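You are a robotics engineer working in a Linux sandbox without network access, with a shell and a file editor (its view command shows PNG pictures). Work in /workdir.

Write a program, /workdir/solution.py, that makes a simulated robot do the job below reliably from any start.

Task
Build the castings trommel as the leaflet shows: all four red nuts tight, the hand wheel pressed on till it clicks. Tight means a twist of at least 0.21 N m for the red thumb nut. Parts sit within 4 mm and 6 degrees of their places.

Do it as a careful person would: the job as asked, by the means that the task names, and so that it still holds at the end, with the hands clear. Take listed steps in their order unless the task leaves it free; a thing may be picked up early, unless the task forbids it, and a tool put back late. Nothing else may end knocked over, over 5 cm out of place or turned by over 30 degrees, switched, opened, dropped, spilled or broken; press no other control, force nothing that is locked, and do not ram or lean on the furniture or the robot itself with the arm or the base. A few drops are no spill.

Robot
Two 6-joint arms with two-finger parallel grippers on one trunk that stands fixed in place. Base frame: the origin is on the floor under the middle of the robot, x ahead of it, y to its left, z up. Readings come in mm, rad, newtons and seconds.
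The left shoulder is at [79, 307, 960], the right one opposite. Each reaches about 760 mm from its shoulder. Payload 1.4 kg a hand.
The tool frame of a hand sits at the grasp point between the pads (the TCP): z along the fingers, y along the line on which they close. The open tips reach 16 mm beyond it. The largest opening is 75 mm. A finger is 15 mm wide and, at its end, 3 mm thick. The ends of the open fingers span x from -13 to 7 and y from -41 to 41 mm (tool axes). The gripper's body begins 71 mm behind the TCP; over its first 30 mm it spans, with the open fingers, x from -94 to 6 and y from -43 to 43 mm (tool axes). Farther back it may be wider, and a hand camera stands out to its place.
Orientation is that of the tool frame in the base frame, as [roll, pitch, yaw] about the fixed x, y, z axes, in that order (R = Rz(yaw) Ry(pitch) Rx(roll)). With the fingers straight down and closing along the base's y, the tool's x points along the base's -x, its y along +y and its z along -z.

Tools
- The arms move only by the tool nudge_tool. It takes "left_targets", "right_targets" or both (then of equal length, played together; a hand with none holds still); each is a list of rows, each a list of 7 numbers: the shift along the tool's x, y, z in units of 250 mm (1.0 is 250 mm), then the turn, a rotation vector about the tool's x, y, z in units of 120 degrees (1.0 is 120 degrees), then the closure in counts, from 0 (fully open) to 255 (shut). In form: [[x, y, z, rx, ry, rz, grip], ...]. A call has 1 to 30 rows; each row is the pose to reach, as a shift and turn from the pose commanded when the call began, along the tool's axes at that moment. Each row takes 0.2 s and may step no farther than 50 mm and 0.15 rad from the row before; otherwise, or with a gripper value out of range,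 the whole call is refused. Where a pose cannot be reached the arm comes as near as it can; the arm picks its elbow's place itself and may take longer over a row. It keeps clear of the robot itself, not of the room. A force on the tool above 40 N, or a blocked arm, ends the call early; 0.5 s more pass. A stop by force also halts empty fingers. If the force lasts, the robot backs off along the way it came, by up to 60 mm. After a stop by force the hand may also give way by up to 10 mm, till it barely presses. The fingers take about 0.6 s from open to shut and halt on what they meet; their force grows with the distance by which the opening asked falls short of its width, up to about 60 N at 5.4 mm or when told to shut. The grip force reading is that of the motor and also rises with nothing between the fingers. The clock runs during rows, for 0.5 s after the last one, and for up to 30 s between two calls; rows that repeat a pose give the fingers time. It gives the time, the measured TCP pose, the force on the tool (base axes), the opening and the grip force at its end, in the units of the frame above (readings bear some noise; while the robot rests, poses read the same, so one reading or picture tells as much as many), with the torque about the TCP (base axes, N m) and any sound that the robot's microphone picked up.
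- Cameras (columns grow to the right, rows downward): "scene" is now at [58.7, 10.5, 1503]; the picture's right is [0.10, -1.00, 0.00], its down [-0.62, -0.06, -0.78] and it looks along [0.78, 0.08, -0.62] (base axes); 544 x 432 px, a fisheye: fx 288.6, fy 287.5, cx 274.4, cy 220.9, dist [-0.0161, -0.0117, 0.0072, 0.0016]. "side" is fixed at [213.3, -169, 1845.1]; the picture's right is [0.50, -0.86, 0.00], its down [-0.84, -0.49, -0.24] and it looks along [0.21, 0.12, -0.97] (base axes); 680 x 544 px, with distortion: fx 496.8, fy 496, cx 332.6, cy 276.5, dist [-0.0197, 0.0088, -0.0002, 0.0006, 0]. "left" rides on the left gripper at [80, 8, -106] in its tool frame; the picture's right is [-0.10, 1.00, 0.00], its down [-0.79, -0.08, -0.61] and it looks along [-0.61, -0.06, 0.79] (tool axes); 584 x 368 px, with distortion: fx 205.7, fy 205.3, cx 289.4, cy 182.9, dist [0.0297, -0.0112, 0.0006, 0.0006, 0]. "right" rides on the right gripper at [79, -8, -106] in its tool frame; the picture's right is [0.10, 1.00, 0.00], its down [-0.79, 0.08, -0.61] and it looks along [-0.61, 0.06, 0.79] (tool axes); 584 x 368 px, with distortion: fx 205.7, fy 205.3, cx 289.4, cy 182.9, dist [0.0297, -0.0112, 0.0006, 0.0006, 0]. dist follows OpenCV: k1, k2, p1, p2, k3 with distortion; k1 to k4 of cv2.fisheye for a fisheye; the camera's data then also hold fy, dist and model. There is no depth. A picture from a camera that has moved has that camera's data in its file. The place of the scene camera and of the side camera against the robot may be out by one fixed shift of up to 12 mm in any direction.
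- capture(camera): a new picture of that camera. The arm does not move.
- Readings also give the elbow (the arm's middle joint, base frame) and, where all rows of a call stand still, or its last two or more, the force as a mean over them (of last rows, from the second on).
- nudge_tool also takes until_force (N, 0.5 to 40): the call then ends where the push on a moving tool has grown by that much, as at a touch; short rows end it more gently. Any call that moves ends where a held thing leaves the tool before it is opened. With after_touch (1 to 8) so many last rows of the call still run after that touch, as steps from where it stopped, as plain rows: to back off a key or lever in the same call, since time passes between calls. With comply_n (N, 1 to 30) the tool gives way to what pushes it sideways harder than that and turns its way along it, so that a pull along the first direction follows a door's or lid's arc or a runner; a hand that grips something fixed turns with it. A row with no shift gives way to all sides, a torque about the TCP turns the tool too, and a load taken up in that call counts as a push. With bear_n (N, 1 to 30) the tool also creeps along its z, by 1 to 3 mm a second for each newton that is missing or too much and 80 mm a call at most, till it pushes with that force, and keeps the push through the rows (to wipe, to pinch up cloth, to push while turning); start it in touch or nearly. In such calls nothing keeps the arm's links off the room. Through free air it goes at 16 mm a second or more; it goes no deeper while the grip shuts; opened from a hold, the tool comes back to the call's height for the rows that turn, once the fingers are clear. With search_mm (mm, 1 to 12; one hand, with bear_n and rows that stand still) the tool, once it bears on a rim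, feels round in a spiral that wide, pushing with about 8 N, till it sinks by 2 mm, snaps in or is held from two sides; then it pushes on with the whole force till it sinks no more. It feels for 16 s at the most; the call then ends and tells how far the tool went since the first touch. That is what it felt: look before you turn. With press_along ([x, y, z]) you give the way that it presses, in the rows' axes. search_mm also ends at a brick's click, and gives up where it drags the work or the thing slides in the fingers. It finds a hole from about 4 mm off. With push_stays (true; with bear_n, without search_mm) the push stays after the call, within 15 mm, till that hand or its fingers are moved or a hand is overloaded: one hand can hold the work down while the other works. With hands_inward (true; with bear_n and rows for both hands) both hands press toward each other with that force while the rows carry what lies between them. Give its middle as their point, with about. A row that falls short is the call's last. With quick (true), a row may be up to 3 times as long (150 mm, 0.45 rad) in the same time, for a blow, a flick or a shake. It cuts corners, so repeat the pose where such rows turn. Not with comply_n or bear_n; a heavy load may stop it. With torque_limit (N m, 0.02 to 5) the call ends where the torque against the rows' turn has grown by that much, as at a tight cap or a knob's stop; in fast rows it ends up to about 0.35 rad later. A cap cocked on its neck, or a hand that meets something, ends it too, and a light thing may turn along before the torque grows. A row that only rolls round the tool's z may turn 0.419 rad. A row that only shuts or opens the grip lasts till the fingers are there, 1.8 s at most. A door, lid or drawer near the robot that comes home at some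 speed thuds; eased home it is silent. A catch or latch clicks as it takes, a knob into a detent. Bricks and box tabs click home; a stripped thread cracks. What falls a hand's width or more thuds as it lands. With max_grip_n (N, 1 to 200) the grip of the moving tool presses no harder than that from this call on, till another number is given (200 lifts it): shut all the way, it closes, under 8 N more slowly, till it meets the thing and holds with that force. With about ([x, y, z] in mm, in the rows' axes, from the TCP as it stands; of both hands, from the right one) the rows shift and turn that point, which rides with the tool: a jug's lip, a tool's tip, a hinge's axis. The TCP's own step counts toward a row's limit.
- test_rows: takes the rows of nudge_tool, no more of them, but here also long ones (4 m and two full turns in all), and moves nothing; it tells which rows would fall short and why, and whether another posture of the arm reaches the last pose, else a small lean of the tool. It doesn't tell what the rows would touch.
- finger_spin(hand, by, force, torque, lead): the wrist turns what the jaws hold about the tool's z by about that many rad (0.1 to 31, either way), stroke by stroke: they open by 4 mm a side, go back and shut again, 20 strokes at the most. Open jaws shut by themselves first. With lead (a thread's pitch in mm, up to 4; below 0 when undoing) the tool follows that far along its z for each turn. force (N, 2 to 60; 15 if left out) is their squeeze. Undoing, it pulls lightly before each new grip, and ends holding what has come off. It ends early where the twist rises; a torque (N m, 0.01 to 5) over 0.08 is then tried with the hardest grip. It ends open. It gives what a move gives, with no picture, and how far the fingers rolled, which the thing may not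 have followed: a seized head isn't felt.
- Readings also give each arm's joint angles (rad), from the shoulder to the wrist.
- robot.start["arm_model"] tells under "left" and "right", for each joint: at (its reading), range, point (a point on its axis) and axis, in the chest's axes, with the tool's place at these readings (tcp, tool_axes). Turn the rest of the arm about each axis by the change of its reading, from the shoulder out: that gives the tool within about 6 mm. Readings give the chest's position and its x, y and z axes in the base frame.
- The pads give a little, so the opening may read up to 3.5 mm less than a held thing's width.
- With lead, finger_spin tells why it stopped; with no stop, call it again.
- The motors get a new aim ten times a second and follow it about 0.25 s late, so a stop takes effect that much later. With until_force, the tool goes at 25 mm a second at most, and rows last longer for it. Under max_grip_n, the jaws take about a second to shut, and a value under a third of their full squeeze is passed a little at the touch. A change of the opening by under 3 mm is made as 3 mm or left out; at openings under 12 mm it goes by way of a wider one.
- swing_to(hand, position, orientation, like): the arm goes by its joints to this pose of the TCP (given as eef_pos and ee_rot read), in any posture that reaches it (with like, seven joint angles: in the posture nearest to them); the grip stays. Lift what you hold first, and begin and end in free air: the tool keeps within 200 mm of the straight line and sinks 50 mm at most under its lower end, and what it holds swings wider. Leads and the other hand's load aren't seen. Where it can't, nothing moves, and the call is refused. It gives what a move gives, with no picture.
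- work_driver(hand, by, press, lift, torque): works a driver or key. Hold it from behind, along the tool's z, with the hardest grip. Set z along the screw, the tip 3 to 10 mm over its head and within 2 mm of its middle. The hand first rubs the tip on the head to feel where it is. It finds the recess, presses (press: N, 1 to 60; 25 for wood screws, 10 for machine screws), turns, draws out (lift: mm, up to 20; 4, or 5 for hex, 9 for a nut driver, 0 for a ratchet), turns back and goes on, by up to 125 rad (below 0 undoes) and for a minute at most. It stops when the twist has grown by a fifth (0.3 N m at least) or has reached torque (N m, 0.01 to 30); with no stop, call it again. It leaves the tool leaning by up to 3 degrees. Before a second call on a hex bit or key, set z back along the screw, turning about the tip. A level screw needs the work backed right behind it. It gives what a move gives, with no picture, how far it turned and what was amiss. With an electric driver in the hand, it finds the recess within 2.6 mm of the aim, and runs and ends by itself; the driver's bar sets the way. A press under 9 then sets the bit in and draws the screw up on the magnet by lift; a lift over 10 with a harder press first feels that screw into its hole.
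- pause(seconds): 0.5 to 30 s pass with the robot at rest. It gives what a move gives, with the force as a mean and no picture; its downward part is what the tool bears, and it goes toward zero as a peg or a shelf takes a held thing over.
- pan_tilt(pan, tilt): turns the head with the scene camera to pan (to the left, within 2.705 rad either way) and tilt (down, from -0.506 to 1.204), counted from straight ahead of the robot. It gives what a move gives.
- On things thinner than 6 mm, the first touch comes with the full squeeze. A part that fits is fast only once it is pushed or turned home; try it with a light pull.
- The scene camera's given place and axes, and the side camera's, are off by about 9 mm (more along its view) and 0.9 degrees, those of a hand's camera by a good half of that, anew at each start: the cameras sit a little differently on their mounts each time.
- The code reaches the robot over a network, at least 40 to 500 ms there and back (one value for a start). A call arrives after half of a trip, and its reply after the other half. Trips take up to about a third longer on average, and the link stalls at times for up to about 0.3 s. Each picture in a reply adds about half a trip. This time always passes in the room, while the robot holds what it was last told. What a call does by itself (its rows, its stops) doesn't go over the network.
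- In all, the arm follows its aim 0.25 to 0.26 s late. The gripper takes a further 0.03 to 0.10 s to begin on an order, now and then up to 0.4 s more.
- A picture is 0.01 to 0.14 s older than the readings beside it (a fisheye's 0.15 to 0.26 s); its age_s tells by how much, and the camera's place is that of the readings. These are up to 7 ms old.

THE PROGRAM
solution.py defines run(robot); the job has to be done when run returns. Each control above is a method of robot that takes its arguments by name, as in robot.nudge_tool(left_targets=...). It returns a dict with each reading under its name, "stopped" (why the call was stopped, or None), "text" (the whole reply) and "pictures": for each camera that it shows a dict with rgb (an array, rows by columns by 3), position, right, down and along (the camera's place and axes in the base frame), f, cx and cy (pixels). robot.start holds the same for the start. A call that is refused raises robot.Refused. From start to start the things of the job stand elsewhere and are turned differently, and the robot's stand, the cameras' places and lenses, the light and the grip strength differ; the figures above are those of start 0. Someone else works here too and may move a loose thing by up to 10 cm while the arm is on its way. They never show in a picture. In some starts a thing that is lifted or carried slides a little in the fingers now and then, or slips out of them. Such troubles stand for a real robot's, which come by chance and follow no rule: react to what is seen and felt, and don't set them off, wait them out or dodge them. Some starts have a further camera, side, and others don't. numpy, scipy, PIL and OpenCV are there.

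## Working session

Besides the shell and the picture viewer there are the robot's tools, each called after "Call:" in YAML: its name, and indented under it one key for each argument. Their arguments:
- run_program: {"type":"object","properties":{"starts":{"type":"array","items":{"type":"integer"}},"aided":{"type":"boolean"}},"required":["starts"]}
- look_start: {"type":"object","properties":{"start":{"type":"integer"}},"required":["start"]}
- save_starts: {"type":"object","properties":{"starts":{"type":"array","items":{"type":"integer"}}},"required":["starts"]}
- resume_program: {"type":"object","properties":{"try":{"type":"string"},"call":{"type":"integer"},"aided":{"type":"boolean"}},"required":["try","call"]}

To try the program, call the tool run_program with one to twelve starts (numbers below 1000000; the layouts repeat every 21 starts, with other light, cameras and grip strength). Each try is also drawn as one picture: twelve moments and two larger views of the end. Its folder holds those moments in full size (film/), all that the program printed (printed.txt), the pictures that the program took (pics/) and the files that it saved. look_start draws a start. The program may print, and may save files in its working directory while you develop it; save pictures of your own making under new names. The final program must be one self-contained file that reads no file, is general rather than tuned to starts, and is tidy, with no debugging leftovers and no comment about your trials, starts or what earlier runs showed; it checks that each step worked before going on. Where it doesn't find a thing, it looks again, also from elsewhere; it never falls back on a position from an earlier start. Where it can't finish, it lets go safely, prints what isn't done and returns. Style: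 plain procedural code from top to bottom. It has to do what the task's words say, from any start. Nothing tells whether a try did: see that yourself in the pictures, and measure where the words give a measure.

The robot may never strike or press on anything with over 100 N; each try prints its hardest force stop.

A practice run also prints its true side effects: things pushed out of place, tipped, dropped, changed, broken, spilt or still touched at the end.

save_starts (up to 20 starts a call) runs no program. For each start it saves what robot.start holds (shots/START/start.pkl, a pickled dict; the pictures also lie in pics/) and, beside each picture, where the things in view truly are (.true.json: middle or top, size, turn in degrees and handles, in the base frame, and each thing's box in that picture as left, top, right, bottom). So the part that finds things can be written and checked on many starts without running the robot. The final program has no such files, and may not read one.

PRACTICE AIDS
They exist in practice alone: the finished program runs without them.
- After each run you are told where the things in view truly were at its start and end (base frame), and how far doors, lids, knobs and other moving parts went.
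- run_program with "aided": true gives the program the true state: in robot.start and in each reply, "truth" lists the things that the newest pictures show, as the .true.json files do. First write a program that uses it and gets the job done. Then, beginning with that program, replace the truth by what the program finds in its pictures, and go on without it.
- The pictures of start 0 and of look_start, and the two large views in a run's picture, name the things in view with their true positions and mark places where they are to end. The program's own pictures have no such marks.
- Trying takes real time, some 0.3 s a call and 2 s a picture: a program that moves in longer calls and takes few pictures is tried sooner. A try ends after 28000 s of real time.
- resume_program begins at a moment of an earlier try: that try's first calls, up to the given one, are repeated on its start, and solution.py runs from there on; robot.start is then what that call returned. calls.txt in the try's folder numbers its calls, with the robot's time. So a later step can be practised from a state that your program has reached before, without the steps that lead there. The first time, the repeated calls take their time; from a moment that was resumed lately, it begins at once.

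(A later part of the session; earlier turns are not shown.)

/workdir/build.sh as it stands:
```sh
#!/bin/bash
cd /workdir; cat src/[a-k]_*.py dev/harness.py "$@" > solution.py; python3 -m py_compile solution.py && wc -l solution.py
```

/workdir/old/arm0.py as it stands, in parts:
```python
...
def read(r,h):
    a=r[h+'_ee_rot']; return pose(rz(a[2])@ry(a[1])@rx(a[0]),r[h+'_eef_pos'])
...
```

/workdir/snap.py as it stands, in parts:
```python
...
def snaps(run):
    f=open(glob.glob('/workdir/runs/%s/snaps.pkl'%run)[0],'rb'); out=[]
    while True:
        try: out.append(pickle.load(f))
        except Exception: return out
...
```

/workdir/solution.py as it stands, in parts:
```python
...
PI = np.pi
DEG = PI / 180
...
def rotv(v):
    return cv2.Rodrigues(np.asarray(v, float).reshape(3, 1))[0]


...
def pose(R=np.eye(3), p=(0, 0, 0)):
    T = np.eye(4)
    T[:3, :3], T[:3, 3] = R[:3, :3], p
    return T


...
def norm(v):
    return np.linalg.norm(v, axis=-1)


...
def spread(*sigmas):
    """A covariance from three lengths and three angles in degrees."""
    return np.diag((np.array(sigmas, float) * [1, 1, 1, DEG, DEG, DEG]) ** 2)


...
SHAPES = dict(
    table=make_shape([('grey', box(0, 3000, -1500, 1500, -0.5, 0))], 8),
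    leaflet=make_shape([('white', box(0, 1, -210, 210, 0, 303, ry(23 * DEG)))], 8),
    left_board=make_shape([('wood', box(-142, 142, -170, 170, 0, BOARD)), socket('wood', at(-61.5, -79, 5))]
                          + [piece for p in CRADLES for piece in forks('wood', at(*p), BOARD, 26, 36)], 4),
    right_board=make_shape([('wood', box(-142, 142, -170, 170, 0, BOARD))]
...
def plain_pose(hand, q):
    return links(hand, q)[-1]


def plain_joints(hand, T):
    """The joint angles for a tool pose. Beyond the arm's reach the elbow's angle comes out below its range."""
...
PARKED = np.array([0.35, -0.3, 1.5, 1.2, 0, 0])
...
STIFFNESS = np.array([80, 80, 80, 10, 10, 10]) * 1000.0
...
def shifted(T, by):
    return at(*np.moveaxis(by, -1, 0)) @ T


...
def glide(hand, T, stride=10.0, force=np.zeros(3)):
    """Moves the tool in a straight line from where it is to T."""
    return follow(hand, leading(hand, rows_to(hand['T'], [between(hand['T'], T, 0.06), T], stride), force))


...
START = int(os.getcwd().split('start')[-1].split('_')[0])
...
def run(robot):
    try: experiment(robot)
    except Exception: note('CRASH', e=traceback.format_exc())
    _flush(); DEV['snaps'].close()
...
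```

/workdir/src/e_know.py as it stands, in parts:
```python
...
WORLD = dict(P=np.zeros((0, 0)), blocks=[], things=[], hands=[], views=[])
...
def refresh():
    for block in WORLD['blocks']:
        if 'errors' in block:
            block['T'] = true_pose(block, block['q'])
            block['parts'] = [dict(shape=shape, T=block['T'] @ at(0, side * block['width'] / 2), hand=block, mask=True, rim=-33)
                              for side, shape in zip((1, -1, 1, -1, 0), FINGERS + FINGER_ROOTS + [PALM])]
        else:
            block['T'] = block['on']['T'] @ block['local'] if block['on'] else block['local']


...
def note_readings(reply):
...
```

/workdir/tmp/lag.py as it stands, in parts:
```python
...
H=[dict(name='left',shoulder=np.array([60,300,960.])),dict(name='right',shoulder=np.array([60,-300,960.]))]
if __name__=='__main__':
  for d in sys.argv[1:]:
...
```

Call:
run_program:
  starts: [33,54,75,96,117,138,159,180,201,222,243,264]
  aided: true

```text
start 33: the program ran to its end; ended at 17 s after 7 calls; force stops 0; side effects: none; picture: runs/011_start33/film.png
truly, at the start (base frame, mm): trommel bed plate middle [439.0, 70.0, 810.0], turned -91.0 degrees; roller stand middle [250.0, 236.0, 775.0], turned -158.0 degrees; white brush post middle [409.0, -133.0, 796.0], turned -89.0 degrees; roller stand middle [310.0, 329.0, 775.0], turned -90.0 degrees; white brush post middle [410.0, -183.0, 796.0], turned -89.0 degrees; yellow roller middle [421.0, 270.0, 769.0], turned -90.0 degrees; yellow roller middle [421.0, 332.0, 769.0], turned -90.0 degrees; yellow roller middle [487.0, 270.0, 769.0], turned -90.0 degrees; yellow roller middle [487.0, 332.0, 769.0], turned -90.0 degrees; black catch pan middle [254.0, -389.0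, 765.0], turned -21.0 degrees; orange catch pan middle [305.0, -270.0, 765.0], turned -89.0 degrees; white catch pan middle [430.0, -392.0, 765.0], turned -116.0 degrees; mesh brush middle [554.0, -229.0, 757.0], turned -89.0 degrees; mesh drum middle [532.0, 546.0, 849.0], turned -84.0 degrees; feed hopper middle [343.0, 488.0, 814.0], turned -141.0 degrees; red thumb nut middle [490.0, -282.0, 757.0], turned -42.0 degrees
truly, at the end (base frame, mm): trommel bed plate middle [439.0, 70.0, 810.0], turned -91.0 degrees; roller stand middle [250.0, 236.0, 775.0], turned -158.0 degrees; white brush post middle [409.0, -133.0, 796.0], turned -89.0 degrees; roller stand middle [310.0, 329.0, 775.0], turned -90.0 degrees; white brush post middle [410.0, -183.0, 796.0], turned -89.0 degrees; yellow roller middle [421.0, 270.0, 769.0], turned -90.0 degrees; yellow roller middle [421.0, 332.0, 769.0], turned -90.0 degrees; yellow roller middle [487.0, 270.0, 769.0], turned -90.0 degrees; yellow roller middle [487.0, 332.0, 769.0], turned -90.0 degrees; black catch pan middle [254.0, -389.0, 765.0], turned -21.0 degrees; orange catch pan middle [305.0, -270.0, 765.0], turned -89.0 degrees; white catch pan middle [430.0, -392.0, 765.0], turned -116.0 degrees; mesh brush middle [554.0, -229.0, 757.0], turned -89.0 degrees; mesh drum middle [532.0, 546.0, 849.0], turned -84.0 degrees; feed hopper middle [343.0, 488.0, 814.0], turned -141.0 degrees; red thumb nut middle [490.0, -282.0, 757.0], turned -42.0 degrees

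start 54: the program ran to its end; ended at 18 s after 7 calls; force stops 0; side effects: none; picture: runs/011_start54/film.png
truly, at the start (base frame, mm): trommel bed plate middle [439.0, 70.0, 810.0], turned -91.0 degrees; roller stand middle [250.0, 236.0, 775.0], turned -158.0 degrees; white brush post middle [409.0, -133.0, 796.0], turned -89.0 degrees; roller stand middle [310.0, 329.0, 775.0], turned -90.0 degrees; white brush post middle [410.0, -183.0, 796.0], turned -89.0 degrees; yellow roller middle [421.0, 270.0, 769.0], turned -90.0 degrees; yellow roller middle [421.0, 332.0, 769.0], turned -90.0 degrees; yellow roller middle [487.0, 270.0, 769.0], turned -90.0 degrees; yellow roller middle [487.0, 332.0, 769.0], turned -90.0 degrees; black catch pan middle [254.0, -389.0, 765.0], turned -21.0 degrees; orange catch pan middle [305.0, -270.0, 765.0], turned -89.0 degrees; white catch pan middle [430.0, -392.0, 765.0], turned -116.0 degrees; mesh brush middle [554.0, -229.0, 757.0], turned -89.0 degrees; mesh drum middle [532.0, 546.0, 849.0], turned -84.0 degrees; feed hopper middle [343.0, 488.0, 814.0], turned -141.0 degrees; red thumb nut middle [490.0, -282.0, 757.0], turned -42.0 degrees
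truly, at the end (base frame, mm): trommel bed plate middle [439.0, 70.0, 810.0], turned -91.0 degrees; roller stand middle [250.0, 236.0, 775.0], turned -158.0 degrees; white brush post middle [409.0, -133.0, 796.0], turned -89.0 degrees; roller stand middle [310.0, 329.0, 775.0], turned -90.0 degrees; white brush post middle [410.0, -183.0, 796.0], turned -89.0 degrees; yellow roller middle [421.0, 270.0, 769.0], turned -90.0 degrees; yellow roller middle [421.0, 332.0, 769.0], turned -90.0 degrees; yellow roller middle [487.0, 270.0, 769.0], turned -90.0 degrees; yellow roller middle [487.0, 332.0, 769.0], turned -90.0 degrees; black catch pan middle [254.0, -389.0, 765.0], turned -21.0 degrees; orange catch pan middle [305.0, -270.0, 765.0], turned -89.0 degrees; white catch pan middle [430.0, -392.0, 765.0], turned -116.0 degrees; mesh brush middle [554.0, -229.0, 757.0], turned -89.0 degrees; mesh drum middle [532.0, 546.0, 849.0], turned -84.0 degrees; feed hopper middle [343.0, 488.0, 814.0], turned -141.0 degrees; red thumb nut middle [490.0, -282.0, 757.0], turned -42.0 degrees

start 75: the program ran to its end; ended at 18 s after 7 calls; force stops 0; side effects: none; picture: runs/011_start75/film.png
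truly, at the start (base frame, mm): trommel bed plate middle [439.0, 70.0, 810.0], turned -91.0 degrees; roller stand middle [250.0, 236.0, 775.0], turned -158.0 degrees; white brush post middle [409.0, -133.0, 796.0], turned -89.0 degrees; roller stand middle [310.0, 329.0, 775.0], turned -90.0 degrees; white brush post middle [410.0, -183.0, 796.0], turned -89.0 degrees; yellow roller middle [421.0, 270.0, 769.0], turned -90.0 degrees; yellow roller middle [421.0, 332.0, 769.0], turned -90.0 degrees; yellow roller middle [487.0, 270.0, 769.0], turned -90.0 degrees; yellow roller middle [487.0, 332.0, 769.0], turned -90.0 degrees; black catch pan middle [254.0, -389.0, 765.0], turned -21.0 degrees; orange catch pan middle [305.0, -270.0, 765.0], turned -89.0 degrees; white catch pan middle [430.0, -392.0, 765.0], turned -116.0 degrees; mesh brush middle [554.0, -229.0, 757.0], turned -89.0 degrees; mesh drum middle [532.0, 546.0, 849.0], turned -84.0 degrees; feed hopper middle [343.0, 488.0, 814.0], turned -141.0 degrees; red thumb nut middle [490.0, -282.0, 757.0], turned -42.0 degrees
truly, at the end (base frame, mm): trommel bed plate middle [439.0, 70.0, 810.0], turned -91.0 degrees; roller stand middle [250.0, 236.0, 775.0], turned -158.0 degrees; white brush post middle [409.0, -133.0, 796.0], turned -89.0 degrees; roller stand middle [310.0, 329.0, 775.0], turned -90.0 degrees; white brush post middle [410.0, -183.0, 796.0], turned -89.0 degrees; yellow roller middle [421.0, 270.0, 769.0], turned -90.0 degrees; yellow roller middle [421.0, 332.0, 769.0], turned -90.0 degrees; yellow roller middle [487.0, 270.0, 769.0], turned -90.0 degrees; yellow roller middle [487.0, 332.0, 769.0], turned -90.0 degrees; black catch pan middle [254.0, -389.0, 765.0], turned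 -21.0 degrees; orange catch pan middle [305.0, -270.0, 765.0], turned -89.0 degrees; white catch pan middle [430.0, -392.0, 765.0], turned -116.0 degrees; mesh brush middle [554.0, -229.0, 757.0], turned -89.0 degrees; mesh drum middle [532.0, 546.0, 849.0], turned -84.0 degrees; feed hopper middle [343.0, 488.0, 814.0], turned -141.0 degrees; red thumb nut middle [490.0, -282.0, 757.0], turned -42.0 degrees

start 96: the program ran to its end; ended at 17 s after 7 calls; force stops 0; side effects: none; picture: runs/011_start96/film.png
truly, at the start (base frame, mm): trommel bed plate middle [439.0, 70.0, 810.0], turned -91.0 degrees; roller stand middle [250.0, 236.0, 775.0], turned -158.0 degrees; white brush post middle [409.0, -133.0, 796.0], turned -89.0 degrees; roller stand middle [310.0, 329.0, 775.0], turned -90.0 degrees; white brush post middle [410.0, -183.0, 796.0], turned -89.0 degrees; yellow roller middle [421.0, 270.0, 769.0], turned -90.0 degrees; yellow roller middle [421.0, 332.0, 769.0], turned -90.0 degrees; yellow roller middle [487.0, 270.0, 769.0], turned -90.0 degrees; yellow roller middle [487.0, 332.0, 769.0], turned -90.0 degrees; black catch pan middle [254.0, -389.0, 765.0], turned -21.0 degrees; orange catch pan middle [305.0, -270.0, 765.0], turned -89.0 degrees; white catch pan middle [430.0, -392.0, 765.0], turned -116.0 degrees; mesh brush middle [554.0, -229.0, 757.0], turned -89.0 degrees; mesh drum middle [532.0, 546.0, 849.0], turned -84.0 degrees; feed hopper middle [343.0, 488.0, 814.0], turned -141.0 degrees; red thumb nut middle [490.0, -282.0, 757.0], turned -42.0 degrees
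truly, at the end (base frame, mm): trommel bed plate middle [439.0, 70.0, 810.0], turned -91.0 degrees; roller stand middle [250.0, 236.0, 775.0], turned -158.0 degrees; white brush post middle [409.0, -133.0, 796.0], turned -89.0 degrees; roller stand middle [310.0, 329.0, 775.0], turned -90.0 degrees; white brush post middle [410.0, -183.0, 796.0], turned -89.0 degrees; yellow roller middle [421.0, 270.0, 769.0], turned -90.0 degrees; yellow roller middle [421.0, 332.0, 769.0], turned -90.0 degrees; yellow roller middle [487.0, 270.0, 769.0], turned -90.0 degrees; yellow roller middle [487.0, 332.0, 769.0], turned -90.0 degrees; black catch pan middle [254.0, -389.0, 765.0], turned -21.0 degrees; orange catch pan middle [305.0, -270.0, 765.0], turned -89.0 degrees; white catch pan middle [430.0, -392.0, 765.0], turned -116.0 degrees; mesh brush middle [554.0, -229.0, 757.0], turned -89.0 degrees; mesh drum middle [532.0, 546.0, 849.0], turned -84.0 degrees; feed hopper middle [343.0, 488.0, 814.0], turned -141.0 degrees; red thumb nut middle [490.0, -282.0, 757.0], turned -42.0 degrees

start 117: the program ran to its end; ended at 17 s after 7 calls; force stops 0; side effects: none; picture: runs/011_start117/film.png
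truly, at the start (base frame, mm): trommel bed plate middle [439.0, 70.0, 810.0], turned -91.0 degrees; roller stand middle [250.0, 236.0, 775.0], turned -158.0 degrees; white brush post middle [409.0, -133.0, 796.0], turned -89.0 degrees; roller stand middle [310.0, 329.0, 775.0], turned -90.0 degrees; white brush post middle [410.0, -183.0, 796.0], turned -89.0 degrees; yellow roller middle [421.0, 270.0, 769.0], turned -90.0 degrees; yellow roller middle [421.0, 332.0, 769.0], turned -90.0 degrees; yellow roller middle [487.0, 270.0, 769.0], turned -90.0 degrees; yellow roller middle [487.0, 332.0, 769.0], turned -90.0 degrees; black catch pan middle [254.0, -389.0, 765.0], turned -21.0 degrees; orange catch pan middle [305.0, -270.0, 765.0], turned -89.0 degrees; white catch pan middle [430.0, -392.0, 765.0], turned -116.0 degrees; mesh brush middle [554.0, -229.0, 757.0], turned -89.0 degrees; mesh drum middle [532.0, 546.0, 849.0], turned -84.0 degrees; feed hopper middle [343.0, 488.0, 814.0], turned -141.0 degrees; red thumb nut middle [490.0, -282.0, 757.0], turned -42.0 degrees
truly, at the end (base frame, mm): trommel bed plate middle [439.0, 70.0, 810.0], turned -91.0 degrees; roller stand middle [250.0, 236.0, 775.0], turned -158.0 degrees; white brush post middle [409.0, -133.0, 796.0], turned -89.0 degrees; roller stand middle [310.0, 329.0, 775.0], turned -90.0 degrees; white brush post middle [410.0, -183.0, 796.0], turned -89.0 degrees; yellow roller middle [421.0, 270.0, 769.0], turned -90.0 degrees; yellow roller middle [421.0, 332.0, 769.0], turned -90.0 degrees; yellow roller middle [487.0, 270.0, 769.0], turned -90.0 degrees; yellow roller middle [487.0, 332.0, 769.0], turned -90.0 degrees; black catch pan middle [254.0, -389.0, 765.0], turned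 -21.0 degrees; orange catch pan middle [305.0, -270.0, 765.0], turned -89.0 degrees; white catch pan middle [430.0, -392.0, 765.0], turned -116.0 degrees; mesh brush middle [554.0, -229.0, 757.0], turned -89.0 degrees; mesh drum middle [532.0, 546.0, 849.0], turned -84.0 degrees; feed hopper middle [343.0, 488.0, 814.0], turned -141.0 degrees; red thumb nut middle [490.0, -282.0, 757.0], turned -42.0 degrees

start 138: the program ran to its end; ended at 17 s after 7 calls; force stops 0; side effects: none; picture: runs/011_start138/film.png
truly, at the start (base frame, mm): trommel bed plate middle [439.0, 70.0, 810.0], turned -91.0 degrees; roller stand middle [250.0, 236.0, 775.0], turned -158.0 degrees; white brush post middle [409.0, -133.0, 796.0], turned -89.0 degrees; roller stand middle [310.0, 329.0, 775.0], turned -90.0 degrees; white brush post middle [410.0, -183.0, 796.0], turned -89.0 degrees; yellow roller middle [421.0, 270.0, 769.0], turned -90.0 degrees; yellow roller middle [421.0, 332.0, 769.0], turned -90.0 degrees; yellow roller middle [487.0, 270.0, 769.0], turned -90.0 degrees; yellow roller middle [487.0, 332.0, 769.0], turned -90.0 degrees; black catch pan middle [254.0, -389.0, 765.0], turned -21.0 degrees; orange catch pan middle [305.0, -270.0, 765.0], turned -89.0 degrees; white catch pan middle [430.0, -392.0, 765.0], turned -116.0 degrees; mesh brush middle [554.0, -229.0, 757.0], turned -89.0 degrees; mesh drum middle [532.0, 546.0, 849.0], turned -84.0 degrees; feed hopper middle [343.0, 488.0, 814.0], turned -141.0 degrees; red thumb nut middle [490.0, -282.0, 757.0], turned -42.0 degrees
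truly, at the end (base frame, mm): trommel bed plate middle [439.0, 70.0, 810.0], turned -91.0 degrees; roller stand middle [250.0, 236.0, 775.0], turned -158.0 degrees; white brush post middle [409.0, -133.0, 796.0], turned -89.0 degrees; roller stand middle [310.0, 329.0, 775.0], turned -90.0 degrees; white brush post middle [410.0, -183.0, 796.0], turned -89.0 degrees; yellow roller middle [421.0, 270.0, 769.0], turned -90.0 degrees; yellow roller middle [421.0, 332.0, 769.0], turned -90.0 degrees; yellow roller middle [487.0, 270.0, 769.0], turned -90.0 degrees; yellow roller middle [487.0, 332.0, 769.0], turned -90.0 degrees; black catch pan middle [254.0, -389.0, 765.0], turned -21.0 degrees; orange catch pan middle [305.0, -270.0, 765.0], turned -89.0 degrees; white catch pan middle [430.0, -392.0, 765.0], turned -116.0 degrees; mesh brush middle [554.0, -229.0, 757.0], turned -89.0 degrees; mesh drum middle [532.0, 546.0, 849.0], turned -84.0 degrees; feed hopper middle [343.0, 488.0, 814.0], turned -141.0 degrees; red thumb nut middle [490.0, -282.0, 757.0], turned -42.0 degrees

start 159: the program ran to its end; ended at 16 s after 7 calls; force stops 0; side effects: none; picture: runs/011_start159/film.png
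truly, at the start (base frame, mm): trommel bed plate middle [439.0, 70.0, 810.0], turned -91.0 degrees; roller stand middle [250.0, 236.0, 775.0], turned -158.0 degrees; white brush post middle [409.0, -133.0, 796.0], turned -89.0 degrees; roller stand middle [310.0, 329.0, 775.0], turned -90.0 degrees; white brush post middle [410.0, -183.0, 796.0], turned -89.0 degrees; yellow roller middle [421.0, 270.0, 769.0], turned -90.0 degrees; yellow roller middle [421.0, 332.0, 769.0], turned -90.0 degrees; yellow roller middle [487.0, 270.0, 769.0], turned -90.0 degrees; yellow roller middle [487.0, 332.0, 769.0], turned -90.0 degrees; black catch pan middle [254.0, -389.0, 765.0], turned -21.0 degrees; orange catch pan middle [305.0, -270.0, 765.0], turned -89.0 degrees; white catch pan middle [430.0, -392.0, 765.0], turned -116.0 degrees; mesh brush middle [554.0, -229.0, 757.0], turned -89.0 degrees; mesh drum middle [532.0, 546.0, 849.0], turned -84.0 degrees; feed hopper middle [343.0, 488.0, 814.0], turned -141.0 degrees; red thumb nut middle [490.0, -282.0, 757.0], turned -42.0 degrees
truly, at the end (base frame, mm): trommel bed plate middle [439.0, 70.0, 810.0], turned -91.0 degrees; roller stand middle [250.0, 236.0, 775.0], turned -158.0 degrees; white brush post middle [409.0, -133.0, 796.0], turned -89.0 degrees; roller stand middle [310.0, 329.0, 775.0], turned -90.0 degrees; white brush post middle [410.0, -183.0, 796.0], turned -89.0 degrees; yellow roller middle [421.0, 270.0, 769.0], turned -90.0 degrees; yellow roller middle [421.0, 332.0, 769.0], turned -90.0 degrees; yellow roller middle [487.0, 270.0, 769.0], turned -90.0 degrees; yellow roller middle [487.0, 332.0, 769.0], turned -90.0 degrees; black catch pan middle [254.0, -389.0, 765.0], turned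 -21.0 degrees; orange catch pan middle [305.0, -270.0, 765.0], turned -89.0 degrees; white catch pan middle [430.0, -392.0, 765.0], turned -116.0 degrees; mesh brush middle [554.0, -229.0, 757.0], turned -89.0 degrees; mesh drum middle [532.0, 546.0, 849.0], turned -84.0 degrees; feed hopper middle [343.0, 488.0, 814.0], turned -141.0 degrees; red thumb nut middle [490.0, -282.0, 757.0], turned -42.0 degrees

start 180: the program ran to its end; ended at 17 s after 7 calls; force stops 0; side effects: none; picture: runs/011_start180/film.png
truly, at the start (base frame, mm): trommel bed plate middle [439.0, 70.0, 810.0], turned -91.0 degrees; roller stand middle [250.0, 236.0, 775.0], turned -158.0 degrees; white brush post middle [409.0, -133.0, 796.0], turned -89.0 degrees; roller stand middle [310.0, 329.0, 775.0], turned -90.0 degrees; white brush post middle [410.0, -183.0, 796.0], turned -89.0 degrees; yellow roller middle [421.0, 270.0, 769.0], turned -90.0 degrees; yellow roller middle [421.0, 332.0, 769.0], turned -90.0 degrees; yellow roller middle [487.0, 270.0, 769.0], turned -90.0 degrees; yellow roller middle [487.0, 332.0, 769.0], turned -90.0 degrees; black catch pan middle [254.0, -389.0, 765.0], turned -21.0 degrees; orange catch pan middle [305.0, -270.0, 765.0], turned -89.0 degrees; white catch pan middle [430.0, -392.0, 765.0], turned -116.0 degrees; mesh brush middle [554.0, -229.0, 757.0], turned -89.0 degrees; mesh drum middle [532.0, 546.0, 849.0], turned -84.0 degrees; feed hopper middle [343.0, 488.0, 814.0], turned -141.0 degrees; red thumb nut middle [490.0, -282.0, 757.0], turned -42.0 degrees
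truly, at the end (base frame, mm): trommel bed plate middle [439.0, 70.0, 810.0], turned -91.0 degrees; roller stand middle [250.0, 236.0, 775.0], turned -158.0 degrees; white brush post middle [409.0, -133.0, 796.0], turned -89.0 degrees; roller stand middle [310.0, 329.0, 775.0], turned -90.0 degrees; white brush post middle [410.0, -183.0, 796.0], turned -89.0 degrees; yellow roller middle [421.0, 270.0, 769.0], turned -90.0 degrees; yellow roller middle [421.0, 332.0, 769.0], turned -90.0 degrees; yellow roller middle [487.0, 270.0, 769.0], turned -90.0 degrees; yellow roller middle [487.0, 332.0, 769.0], turned -90.0 degrees; black catch pan middle [254.0, -389.0, 765.0], turned -21.0 degrees; orange catch pan middle [305.0, -270.0, 765.0], turned -89.0 degrees; white catch pan middle [430.0, -392.0, 765.0], turned -116.0 degrees; mesh brush middle [554.0, -229.0, 757.0], turned -89.0 degrees; mesh drum middle [532.0, 546.0, 849.0], turned -84.0 degrees; feed hopper middle [343.0, 488.0, 814.0], turned -141.0 degrees; red thumb nut middle [490.0, -282.0, 757.0], turned -42.0 degrees

start 201: the program ran to its end; ended at 18 s after 7 calls; force stops 0; side effects: none; picture: runs/011_start201/film.png
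truly, at the start (base frame, mm): trommel bed plate middle [439.0, 70.0, 810.0], turned -91.0 degrees; roller stand middle [250.0, 236.0, 775.0], turned -158.0 degrees; white brush post middle [409.0, -133.0, 796.0], turned -89.0 degrees; roller stand middle [310.0, 329.0, 775.0], turned -90.0 degrees; white brush post middle [410.0, -183.0, 796.0], turned -89.0 degrees; yellow roller middle [421.0, 270.0, 769.0], turned -90.0 degrees; yellow roller middle [421.0, 332.0, 769.0], turned -90.0 degrees; yellow roller middle [487.0, 270.0, 769.0], turned -90.0 degrees; yellow roller middle [487.0, 332.0, 769.0], turned -90.0 degrees; black catch pan middle [254.0, -389.0, 765.0], turned -21.0 degrees; orange catch pan middle [305.0, -270.0, 765.0], turned -89.0 degrees; white catch pan middle [430.0, -392.0, 765.0], turned -116.0 degrees; mesh brush middle [554.0, -229.0, 757.0], turned -89.0 degrees; mesh drum middle [532.0, 546.0, 849.0], turned -84.0 degrees; feed hopper middle [343.0, 488.0, 814.0], turned -141.0 degrees; red thumb nut middle [490.0, -282.0, 757.0], turned -42.0 degrees
truly, at the end (base frame, mm): trommel bed plate middle [439.0, 70.0, 810.0], turned -91.0 degrees; roller stand middle [250.0, 236.0, 775.0], turned -158.0 degrees; white brush post middle [409.0, -133.0, 796.0], turned -89.0 degrees; roller stand middle [310.0, 329.0, 775.0], turned -90.0 degrees; white brush post middle [410.0, -183.0, 796.0], turned -89.0 degrees; yellow roller middle [421.0, 270.0, 769.0], turned -90.0 degrees; yellow roller middle [421.0, 332.0, 769.0], turned -90.0 degrees; yellow roller middle [487.0, 270.0, 769.0], turned -90.0 degrees; yellow roller middle [487.0, 332.0, 769.0], turned -90.0 degrees; black catch pan middle [254.0, -389.0, 765.0], turned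 -21.0 degrees; orange catch pan middle [305.0, -270.0, 765.0], turned -89.0 degrees; white catch pan middle [430.0, -392.0, 765.0], turned -116.0 degrees; mesh brush middle [554.0, -229.0, 757.0], turned -89.0 degrees; mesh drum middle [532.0, 546.0, 849.0], turned -84.0 degrees; feed hopper middle [343.0, 488.0, 814.0], turned -141.0 degrees; red thumb nut middle [490.0, -282.0, 757.0], turned -42.0 degrees

start 222: the program ran to its end; ended at 17 s after 7 calls; force stops 0; side effects: none; picture: runs/011_start222/film.png
truly, at the start (base frame, mm): trommel bed plate middle [439.0, 70.0, 810.0], turned -91.0 degrees; roller stand middle [250.0, 236.0, 775.0], turned -158.0 degrees; white brush post middle [409.0, -133.0, 796.0], turned -89.0 degrees; roller stand middle [310.0, 329.0, 775.0], turned -90.0 degrees; white brush post middle [410.0, -183.0, 796.0], turned -89.0 degrees; yellow roller middle [421.0, 270.0, 769.0], turned -90.0 degrees; yellow roller middle [421.0, 332.0, 769.0], turned -90.0 degrees; yellow roller middle [487.0, 270.0, 769.0], turned -90.0 degrees; yellow roller middle [487.0, 332.0, 769.0], turned -90.0 degrees; black catch pan middle [254.0, -389.0, 765.0], turned -21.0 degrees; orange catch pan middle [305.0, -270.0, 765.0], turned -89.0 degrees; white catch pan middle [430.0, -392.0, 765.0], turned -116.0 degrees; mesh brush middle [554.0, -229.0, 757.0], turned -89.0 degrees; mesh drum middle [532.0, 546.0, 849.0], turned -84.0 degrees; feed hopper middle [343.0, 488.0, 814.0], turned -141.0 degrees; red thumb nut middle [490.0, -282.0, 757.0], turned -42.0 degrees
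truly, at the end (base frame, mm): trommel bed plate middle [439.0, 70.0, 810.0], turned -91.0 degrees; roller stand middle [250.0, 236.0, 775.0], turned -158.0 degrees; white brush post middle [409.0, -133.0, 796.0], turned -89.0 degrees; roller stand middle [310.0, 329.0, 775.0], turned -90.0 degrees; white brush post middle [410.0, -183.0, 796.0], turned -89.0 degrees; yellow roller middle [421.0, 270.0, 769.0], turned -90.0 degrees; yellow roller middle [421.0, 332.0, 769.0], turned -90.0 degrees; yellow roller middle [487.0, 270.0, 769.0], turned -90.0 degrees; yellow roller middle [487.0, 332.0, 769.0], turned -90.0 degrees; black catch pan middle [254.0, -389.0, 765.0], turned -21.0 degrees; orange catch pan middle [305.0, -270.0, 765.0], turned -89.0 degrees; white catch pan middle [430.0, -392.0, 765.0], turned -116.0 degrees; mesh brush middle [554.0, -229.0, 757.0], turned -89.0 degrees; mesh drum middle [532.0, 546.0, 849.0], turned -84.0 degrees; feed hopper middle [343.0, 488.0, 814.0], turned -141.0 degrees; red thumb nut middle [490.0, -282.0, 757.0], turned -42.0 degrees

start 243: the program ran to its end; ended at 18 s after 7 calls; force stops 0; side effects: none; picture: runs/011_start243/film.png
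truly, at the start (base frame, mm): trommel bed plate middle [439.0, 70.0, 810.0], turned -91.0 degrees; roller stand middle [250.0, 236.0, 775.0], turned -158.0 degrees; white brush post middle [409.0, -133.0, 796.0], turned -89.0 degrees; roller stand middle [310.0, 329.0, 775.0], turned -90.0 degrees; white brush post middle [410.0, -183.0, 796.0], turned -89.0 degrees; yellow roller middle [421.0, 270.0, 769.0], turned -90.0 degrees; yellow roller middle [421.0, 332.0, 769.0], turned -90.0 degrees; yellow roller middle [487.0, 270.0, 769.0], turned -90.0 degrees; yellow roller middle [487.0, 332.0, 769.0], turned -90.0 degrees; black catch pan middle [254.0, -389.0, 765.0], turned -21.0 degrees; orange catch pan middle [305.0, -270.0, 765.0], turned -89.0 degrees; white catch pan middle [430.0, -392.0, 765.0], turned -116.0 degrees; mesh brush middle [554.0, -229.0, 757.0], turned -89.0 degrees; mesh drum middle [532.0, 546.0, 849.0], turned -84.0 degrees; feed hopper middle [343.0, 488.0, 814.0], turned -141.0 degrees; red thumb nut middle [490.0, -282.0, 757.0], turned -42.0 degrees
truly, at the end (base frame, mm): trommel bed plate middle [439.0, 70.0, 810.0], turned -91.0 degrees; roller stand middle [250.0, 236.0, 775.0], turned -158.0 degrees; white brush post middle [409.0, -133.0, 796.0], turned -89.0 degrees; roller stand middle [310.0, 329.0, 775.0], turned -90.0 degrees; white brush post middle [410.0, -183.0, 796.0], turned -89.0 degrees; yellow roller middle [421.0, 270.0, 769.0], turned -90.0 degrees; yellow roller middle [421.0, 332.0, 769.0], turned -90.0 degrees; yellow roller middle [487.0, 270.0, 769.0], turned -90.0 degrees; yellow roller middle [487.0, 332.0, 769.0], turned -90.0 degrees; black catch pan middle [254.0, -389.0, 765.0], turned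 -21.0 degrees; orange catch pan middle [305.0, -270.0, 765.0], turned -89.0 degrees; white catch pan middle [430.0, -392.0, 765.0], turned -116.0 degrees; mesh brush middle [554.0, -229.0, 757.0], turned -89.0 degrees; mesh drum middle [532.0, 546.0, 849.0], turned -84.0 degrees; feed hopper middle [343.0, 488.0, 814.0], turned -141.0 degrees; red thumb nut middle [490.0, -282.0, 757.0], turned -42.0 degrees

start 264: the program ran to its end; ended at 16 s after 7 calls; force stops 0; side effects: none; picture: runs/011_start264/film.png
truly, at the start (base frame, mm): trommel bed plate middle [439.0, 70.0, 810.0], turned -91.0 degrees; roller stand middle [250.0, 236.0, 775.0], turned -158.0 degrees; white brush post middle [409.0, -133.0, 796.0], turned -89.0 degrees; roller stand middle [310.0, 329.0, 775.0], turned -90.0 degrees; white brush post middle [410.0, -183.0, 796.0], turned -89.0 degrees; yellow roller middle [421.0, 270.0, 769.0], turned -90.0 degrees; yellow roller middle [421.0, 332.0, 769.0], turned -90.0 degrees; yellow roller middle [487.0, 270.0, 769.0], turned -90.0 degrees; yellow roller middle [487.0, 332.0, 769.0], turned -90.0 degrees; black catch pan middle [254.0, -389.0, 765.0], turned -21.0 degrees; orange catch pan middle [305.0, -270.0, 765.0], turned -89.0 degrees; white catch pan middle [430.0, -392.0, 765.0], turned -116.0 degrees; mesh brush middle [554.0, -229.0, 757.0], turned -89.0 degrees; mesh drum middle [532.0, 546.0, 849.0], turned -84.0 degrees; feed hopper middle [343.0, 488.0, 814.0], turned -141.0 degrees; red thumb nut middle [490.0, -282.0, 757.0], turned -42.0 degrees
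truly, at the end (base frame, mm): trommel bed plate middle [439.0, 70.0, 810.0], turned -91.0 degrees; roller stand middle [250.0, 236.0, 775.0], turned -158.0 degrees; white brush post middle [409.0, -133.0, 796.0], turned -89.0 degrees; roller stand middle [310.0, 329.0, 775.0], turned -90.0 degrees; white brush post middle [410.0, -183.0, 796.0], turned -89.0 degrees; yellow roller middle [421.0, 270.0, 769.0], turned -90.0 degrees; yellow roller middle [421.0, 332.0, 769.0], turned -90.0 degrees; yellow roller middle [487.0, 270.0, 769.0], turned -90.0 degrees; yellow roller middle [487.0, 332.0, 769.0], turned -90.0 degrees; black catch pan middle [254.0, -389.0, 765.0], turned -21.0 degrees; orange catch pan middle [305.0, -270.0, 765.0], turned -89.0 degrees; white catch pan middle [430.0, -392.0, 765.0], turned -116.0 degrees; mesh brush middle [554.0, -229.0, 757.0], turned -89.0 degrees; mesh drum middle [532.0, 546.0, 849.0], turned -84.0 degrees; feed hopper middle [343.0, 488.0, 814.0], turned -141.0 degrees; red thumb nut middle [490.0, -282.0, 757.0], turned -42.0 degrees
```

```bash
cd /workdir; tail -12 runs/011_start33/log.txt | cut -c1-200; cat dev.py | head -30; python3 - <<'E'
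import pickle
f=open('/workdir/runs/010_start117/snaps.pkl','rb')
seen=set()
while True:
    try: p=pickle.load(f)
    except Exception: break
    k=p.get('call') or p['name']
    if k in seen: continue
    seen.add(k)
    if k in('left','scene'): print(k,p['pic'])
    if k=='nudge_tool': print(list(p['r'])); print(p['r']['text'][:900])
E
grep -h heard runs/010*/log.txt | cut -c1-300 | head -5
```

```text
    ~~~~~~~^^^^^^^^^^^^^^^^^^^^^^^^^^^^^^^^^^^^^^^
  File "solution.py", line 1711, in measure
    f = _measure(view, group, *a, **k)
  File "solution.py", line 690, in measure
    H = sway(group[0], centre) - sway(camera, centre)
        ~~~~^^^^^^^^^^^^^^^^^^
  File "solution.py", line 599, in sway
    return H + sway(block['on'], centre) if block['on'] else H
                                            ~~~~~^^^^^^
KeyError: 'on'

   7    17   .pic c=right f=
# offline helpers that need the solution's vision code; exec after the sources
import time
def overlay(view,group,scene,s=3,crop=None,pad=12,gamma=0.7,size=None):
    E=[outline(view,t,scene,3000) for t in group]; uv=np.concatenate([e['uv'] for e in E])
    H,W=view['rgb'].shape[:2]
    if crop is None: crop=(0,0,W,H) if not len(uv) else (max(0,int(uv[:,0].min())-pad),max(0,int(uv[:,1].min())-pad),min(W,int(uv[:,0].max())+pad),min(H,int(uv[:,1].max())+pad))
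    x0,y0,x1,y1=crop
    if size: s=min(size[0]/(x1-x0),size[1]/(y1-y0))
    im=cv2.resize(view['rgb'][y0:y1,x0:x1],None,fx=s,fy=s,interpolation=cv2.INTER_CUBIC).clip(0,255); im=(255*(im/255)**gamma).astype(np.uint8)
    for e in E:
        for p,st in zip(e['uv'],e['step']):
            c=((p-[x0,y0]+0.5)*s-0.5)*16; cv2.circle(im,(int(c[0]),int(c[1])),12 if s>1.6 else 4,(0,255,255) if st.any() else (255,0,255),-1,cv2.LINE_AA,4)
    return np.ascontiguousarray(im[::-1,::-1] if view['name'] in('left','right') else im)
['stopped', 'text', 't', 'left_eef_pos', 'left_ee_rot', 'left_force', 'left_ft_torque', 'left_width', 'left_grasp_force', 'left_joint angles', 'left_elbow', 'right_eef_pos', 'right_ee_rot', 'right_force', 'right_ft_torque', 'right_width', 'right_grasp_force', 'right_joint angles', 'right_elbow', "left joints allow a turn about the tool's z of", 'chest position', 'chest axes', 'head pan, tilt']
t: 4.2
left_eef_pos: [322.7, 394.8, 1148.9]
left_ee_rot: [3.136, 0.742, -2.808]
left_force: [0.4, -0.9, 1.6]
left_ft_torque: [0.02, 0.12, -0.01]
left_width: 75.1
left_grasp_force: 0.1
left_joint angles: [-0.347, -0.3, 0.0, 1.506, 1.194, 1.566, -0.01]
left_elbow: [5.0, 280.0, 1212.0]
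right_eef_pos: [298.9, -150.0, 999.1]
right_ee_rot: [3.133, 0.002, 3.14]
right_force: [0.4, -0.1, 0.0]
right_ft_torque: [0.03, -0.03, -0.02]
right_width: 75.1
right_grasp_force: 0.1
right_joint angles: [0.483, 0.18, 0.0, 1.553, 1.403, 1.564, 0.485]
right_elbow: [118.9, -268.9, 1219.9]
left joints allow a turn about the tool's z of: [2.094, -2.094]
chest position: [0.0, -0.0, 960.1]
chest axes: [[1.0, 0.0, 0.0], [0.0, 1.0, 0.0], [0.0, 0.0, 1.0]]
head pan, tilt: [0.229, 1.131]
scene {'position': array([  32.2,    7.8, 1467.8]), 'right': array([ 0.0993, -0.9951,  0.    ]), 'down': array([-0.8642, -0.0862, -0.4958]), 'along': array([ 0.4933,  0.0492, -0.8684]), 'f': 288.6, 'cx': 274.4, 'cy': 220.9, 'fy': 287.5, 'dist': array([-0.0161, -0.0117,  0.0072,  0.0016]), 'model': 'fisheye', 'age_s': 0.231}
left {'position': array([ 299.6,  160.8, 1103.6]), 'right': array([0.6063, 0.7952, 0.0055]), 'down': array([ 0.5892, -0.4538,  0.6686]), 'along': array([ 0.5341, -0.4021, -0.7436]), 'f': 205.7, 'cx': 289.4, 'cy': 182.9, 'fy': 205.3, 'dist': array([ 0.0297, -0.0112,  0.0006,  0.0006,  0.    ]), 'model': 'radial', 'age_s': 0.105}
 143   302 !! nudge_tool stopped=None text=left joints allow a turn about the tool's z of: [2.618, -1.396] | heard: thud
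```

```bash
cd /workdir && sed -i "s/block\['width'\] \/ 2), hand=block, mask=True/block['width'] \/ 2), on=block, mask=True/" src/e_know.py && cat > tmp/fake.py <<'E'
# smoke test of solution.py (dev build) with a kinematic fake robot: python3 tmp/fake.py START...
import sys,os,pickle,time
for S in map(int,sys.argv[1:]):
    d='/tmp/fk_start%d'%S; os.makedirs(d,exist_ok=True); os.chdir(d); G={'__name__':'sol'}
    exec(compile(open('/workdir/solution.py').read(),'solution.py','exec'),G)
    exec('''
class Robot:
    Refused=ValueError; t=0
    def __init__(s):
        s.h=[dict(shoulder=np.array([60,300*k,960.]),q=PARKED*[k,1,1,1,1,1],w=75.,side=k,name=n) for k,n in((1,'left'),(-1,'right'))]; s.start=s.reply()
    def reply(s,text=''):
        r=dict(t=s.t,stopped=None,text=text)
        for h in s.h:
            T=plain_pose(h,h['q']); q=h['q']; k=-h['side']; n=h['name']
            r.update({n+'_eef_pos':T[:3,3],n+'_ee_rot':Rotation.from_matrix(T[:3,:3]).as_euler('xyz'),n+'_width':h['w'],n+'_ft_torque':[0,0,0],n+'_force':[0,0,0],n+'_joint angles':[k*q[0],q[1],0,q[2],q[3],k*q[4]+PI/2,k*q[5]]})
        return r
    def nudge_tool(s,**k):
        for h in s.h:
            rows=k.get(h['name']+'_targets')
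            if rows:
                rows=np.array(rows); assert 1<=len(rows)<=30 and np.isfinite(rows).all(); P=np.array([np.eye(4)]+[pose(rotv(r[3:6]*120*DEG),r[:3]*250) for r in rows]); D=inv(P[:-1])@P[1:]; f=3 if k.get('quick') else 1
                assert norm(D[:,:3,3]).max()<50*f and Rotation.from_matrix(D[:,:3,:3]).magnitude().max()<.15*f
                h['q']=plain_joints(h,plain_pose(h,h['q'])@P[-1]); o=(255-rows[-1,6])/3.4; h['w']=o if o>0.1 else h['w'] if h.get('shut') else WORLD.pop('due',27.); h['shut']=o<=0.1; n=len(rows)
        s.t+=n*.2+.9; return s.reply('heard: click' if WORLD.get('pressing') else '')
    def pause(s,**k): return s.reply()
    pan_tilt=pause
    def capture(s,camera):
        s.t+=.6; return dict(s.reply(),pictures={camera:dict(rgb=np.zeros((368,584,3),np.uint8),right=X,down=Y,along=Z,position=0*X,f=205.,cx=290.,cy=183.)})
def match(view,group,scene,centre,C,count=3,most=400):
    np.linalg.cholesky(C+1e-12*np.eye(6)); return dict(d=np.zeros(6),centre=centre,info=inv(spread(1,1,1,1,1,1)),pull=np.zeros(6),score=.6,count=50)
def take_stock():
    if 'head' in WORLD: return
    r=WORLD['robot']; WORLD.update(pickle.load(open('/workdir/tmp/d%d.pkl'%(START%21),'rb')),robot=r)
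    for t in WORLD['things']: t['shape']=SHAPES[t['kind']]
    for b in WORLD['blocks']:
        if 'hand' in b: b.setdefault('on',b['hand'])
    note_readings(r.reply())
    for h in WORLD['hands']: h.update(aim=plain_pose(h,h['q']),looks=0)
def find(t,*a,**k): t['found']=t['T'][2,3]>0; return t['found']
def fresh_clues(): return []
def keep_view(v): pass
def rub(hand,tool,axis,*a,_r=rub,**k): _r(hand,tool,axis,*a,**k); glide(hand,shifted(tool,-5*axis))
def pick_up(t,p,_p=pick_up): WORLD['due']=p['width']; _p(t,p)
BACKLASH=BACKLASH*1e-3; STIFFNESS=STIFFNESS*30
def checkpoint(tag): pass
def _flush(): pass
t0=time.time(); R=Robot(); run(R)
L=open('log.txt').read()
import re
out=['%s %s%.1f#%s%s'%(m[0][:3],m[1][0],float(m[2]),m[3],'*'*(m[4]=='True')) if m[0] else 'ERR(%s)'%m[5] for m in re.findall(r'plan (\\w+) hand=(\\w+) cost=(\\S+) k=(\\d+) spot=(\\w+)|ERROR e=(.*)',L)]
print(START,'cpu %.0f sim %.0f'%(time.time()-t0,R.t),' '.join(out),L[L.index('CRASH'):][-700:] if 'CRASH' in L else '',flush=True)
''',G)
E
export OMP_NUM_THREADS=1 OPENBLAS_NUM_THREADS=1; ./build.sh dev/x3.py; python3 tmp/fake.py 33 117 180
```

```text
1804 solution.py
33 cpu 6 sim 509 sta l3.5#47 nut l0.5#8 str l2.4#2506 bla r0.3#76 ora r0.3#94 whi r0.0#4 hop l0.0#19 
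117 cpu 4 sim 429 pos l0.3#7 pos r0.3#7 bru r1.9#18 nut l0.5#8 str l0.4#2109 
180 cpu 5 sim 346 sta l3.5#47 sta l0.7#5 rol l0.1#7 rol l0.1#7 rol l0.1#7 rol l0.1#7 dru l1.7#1 whe r0.6#2 
```

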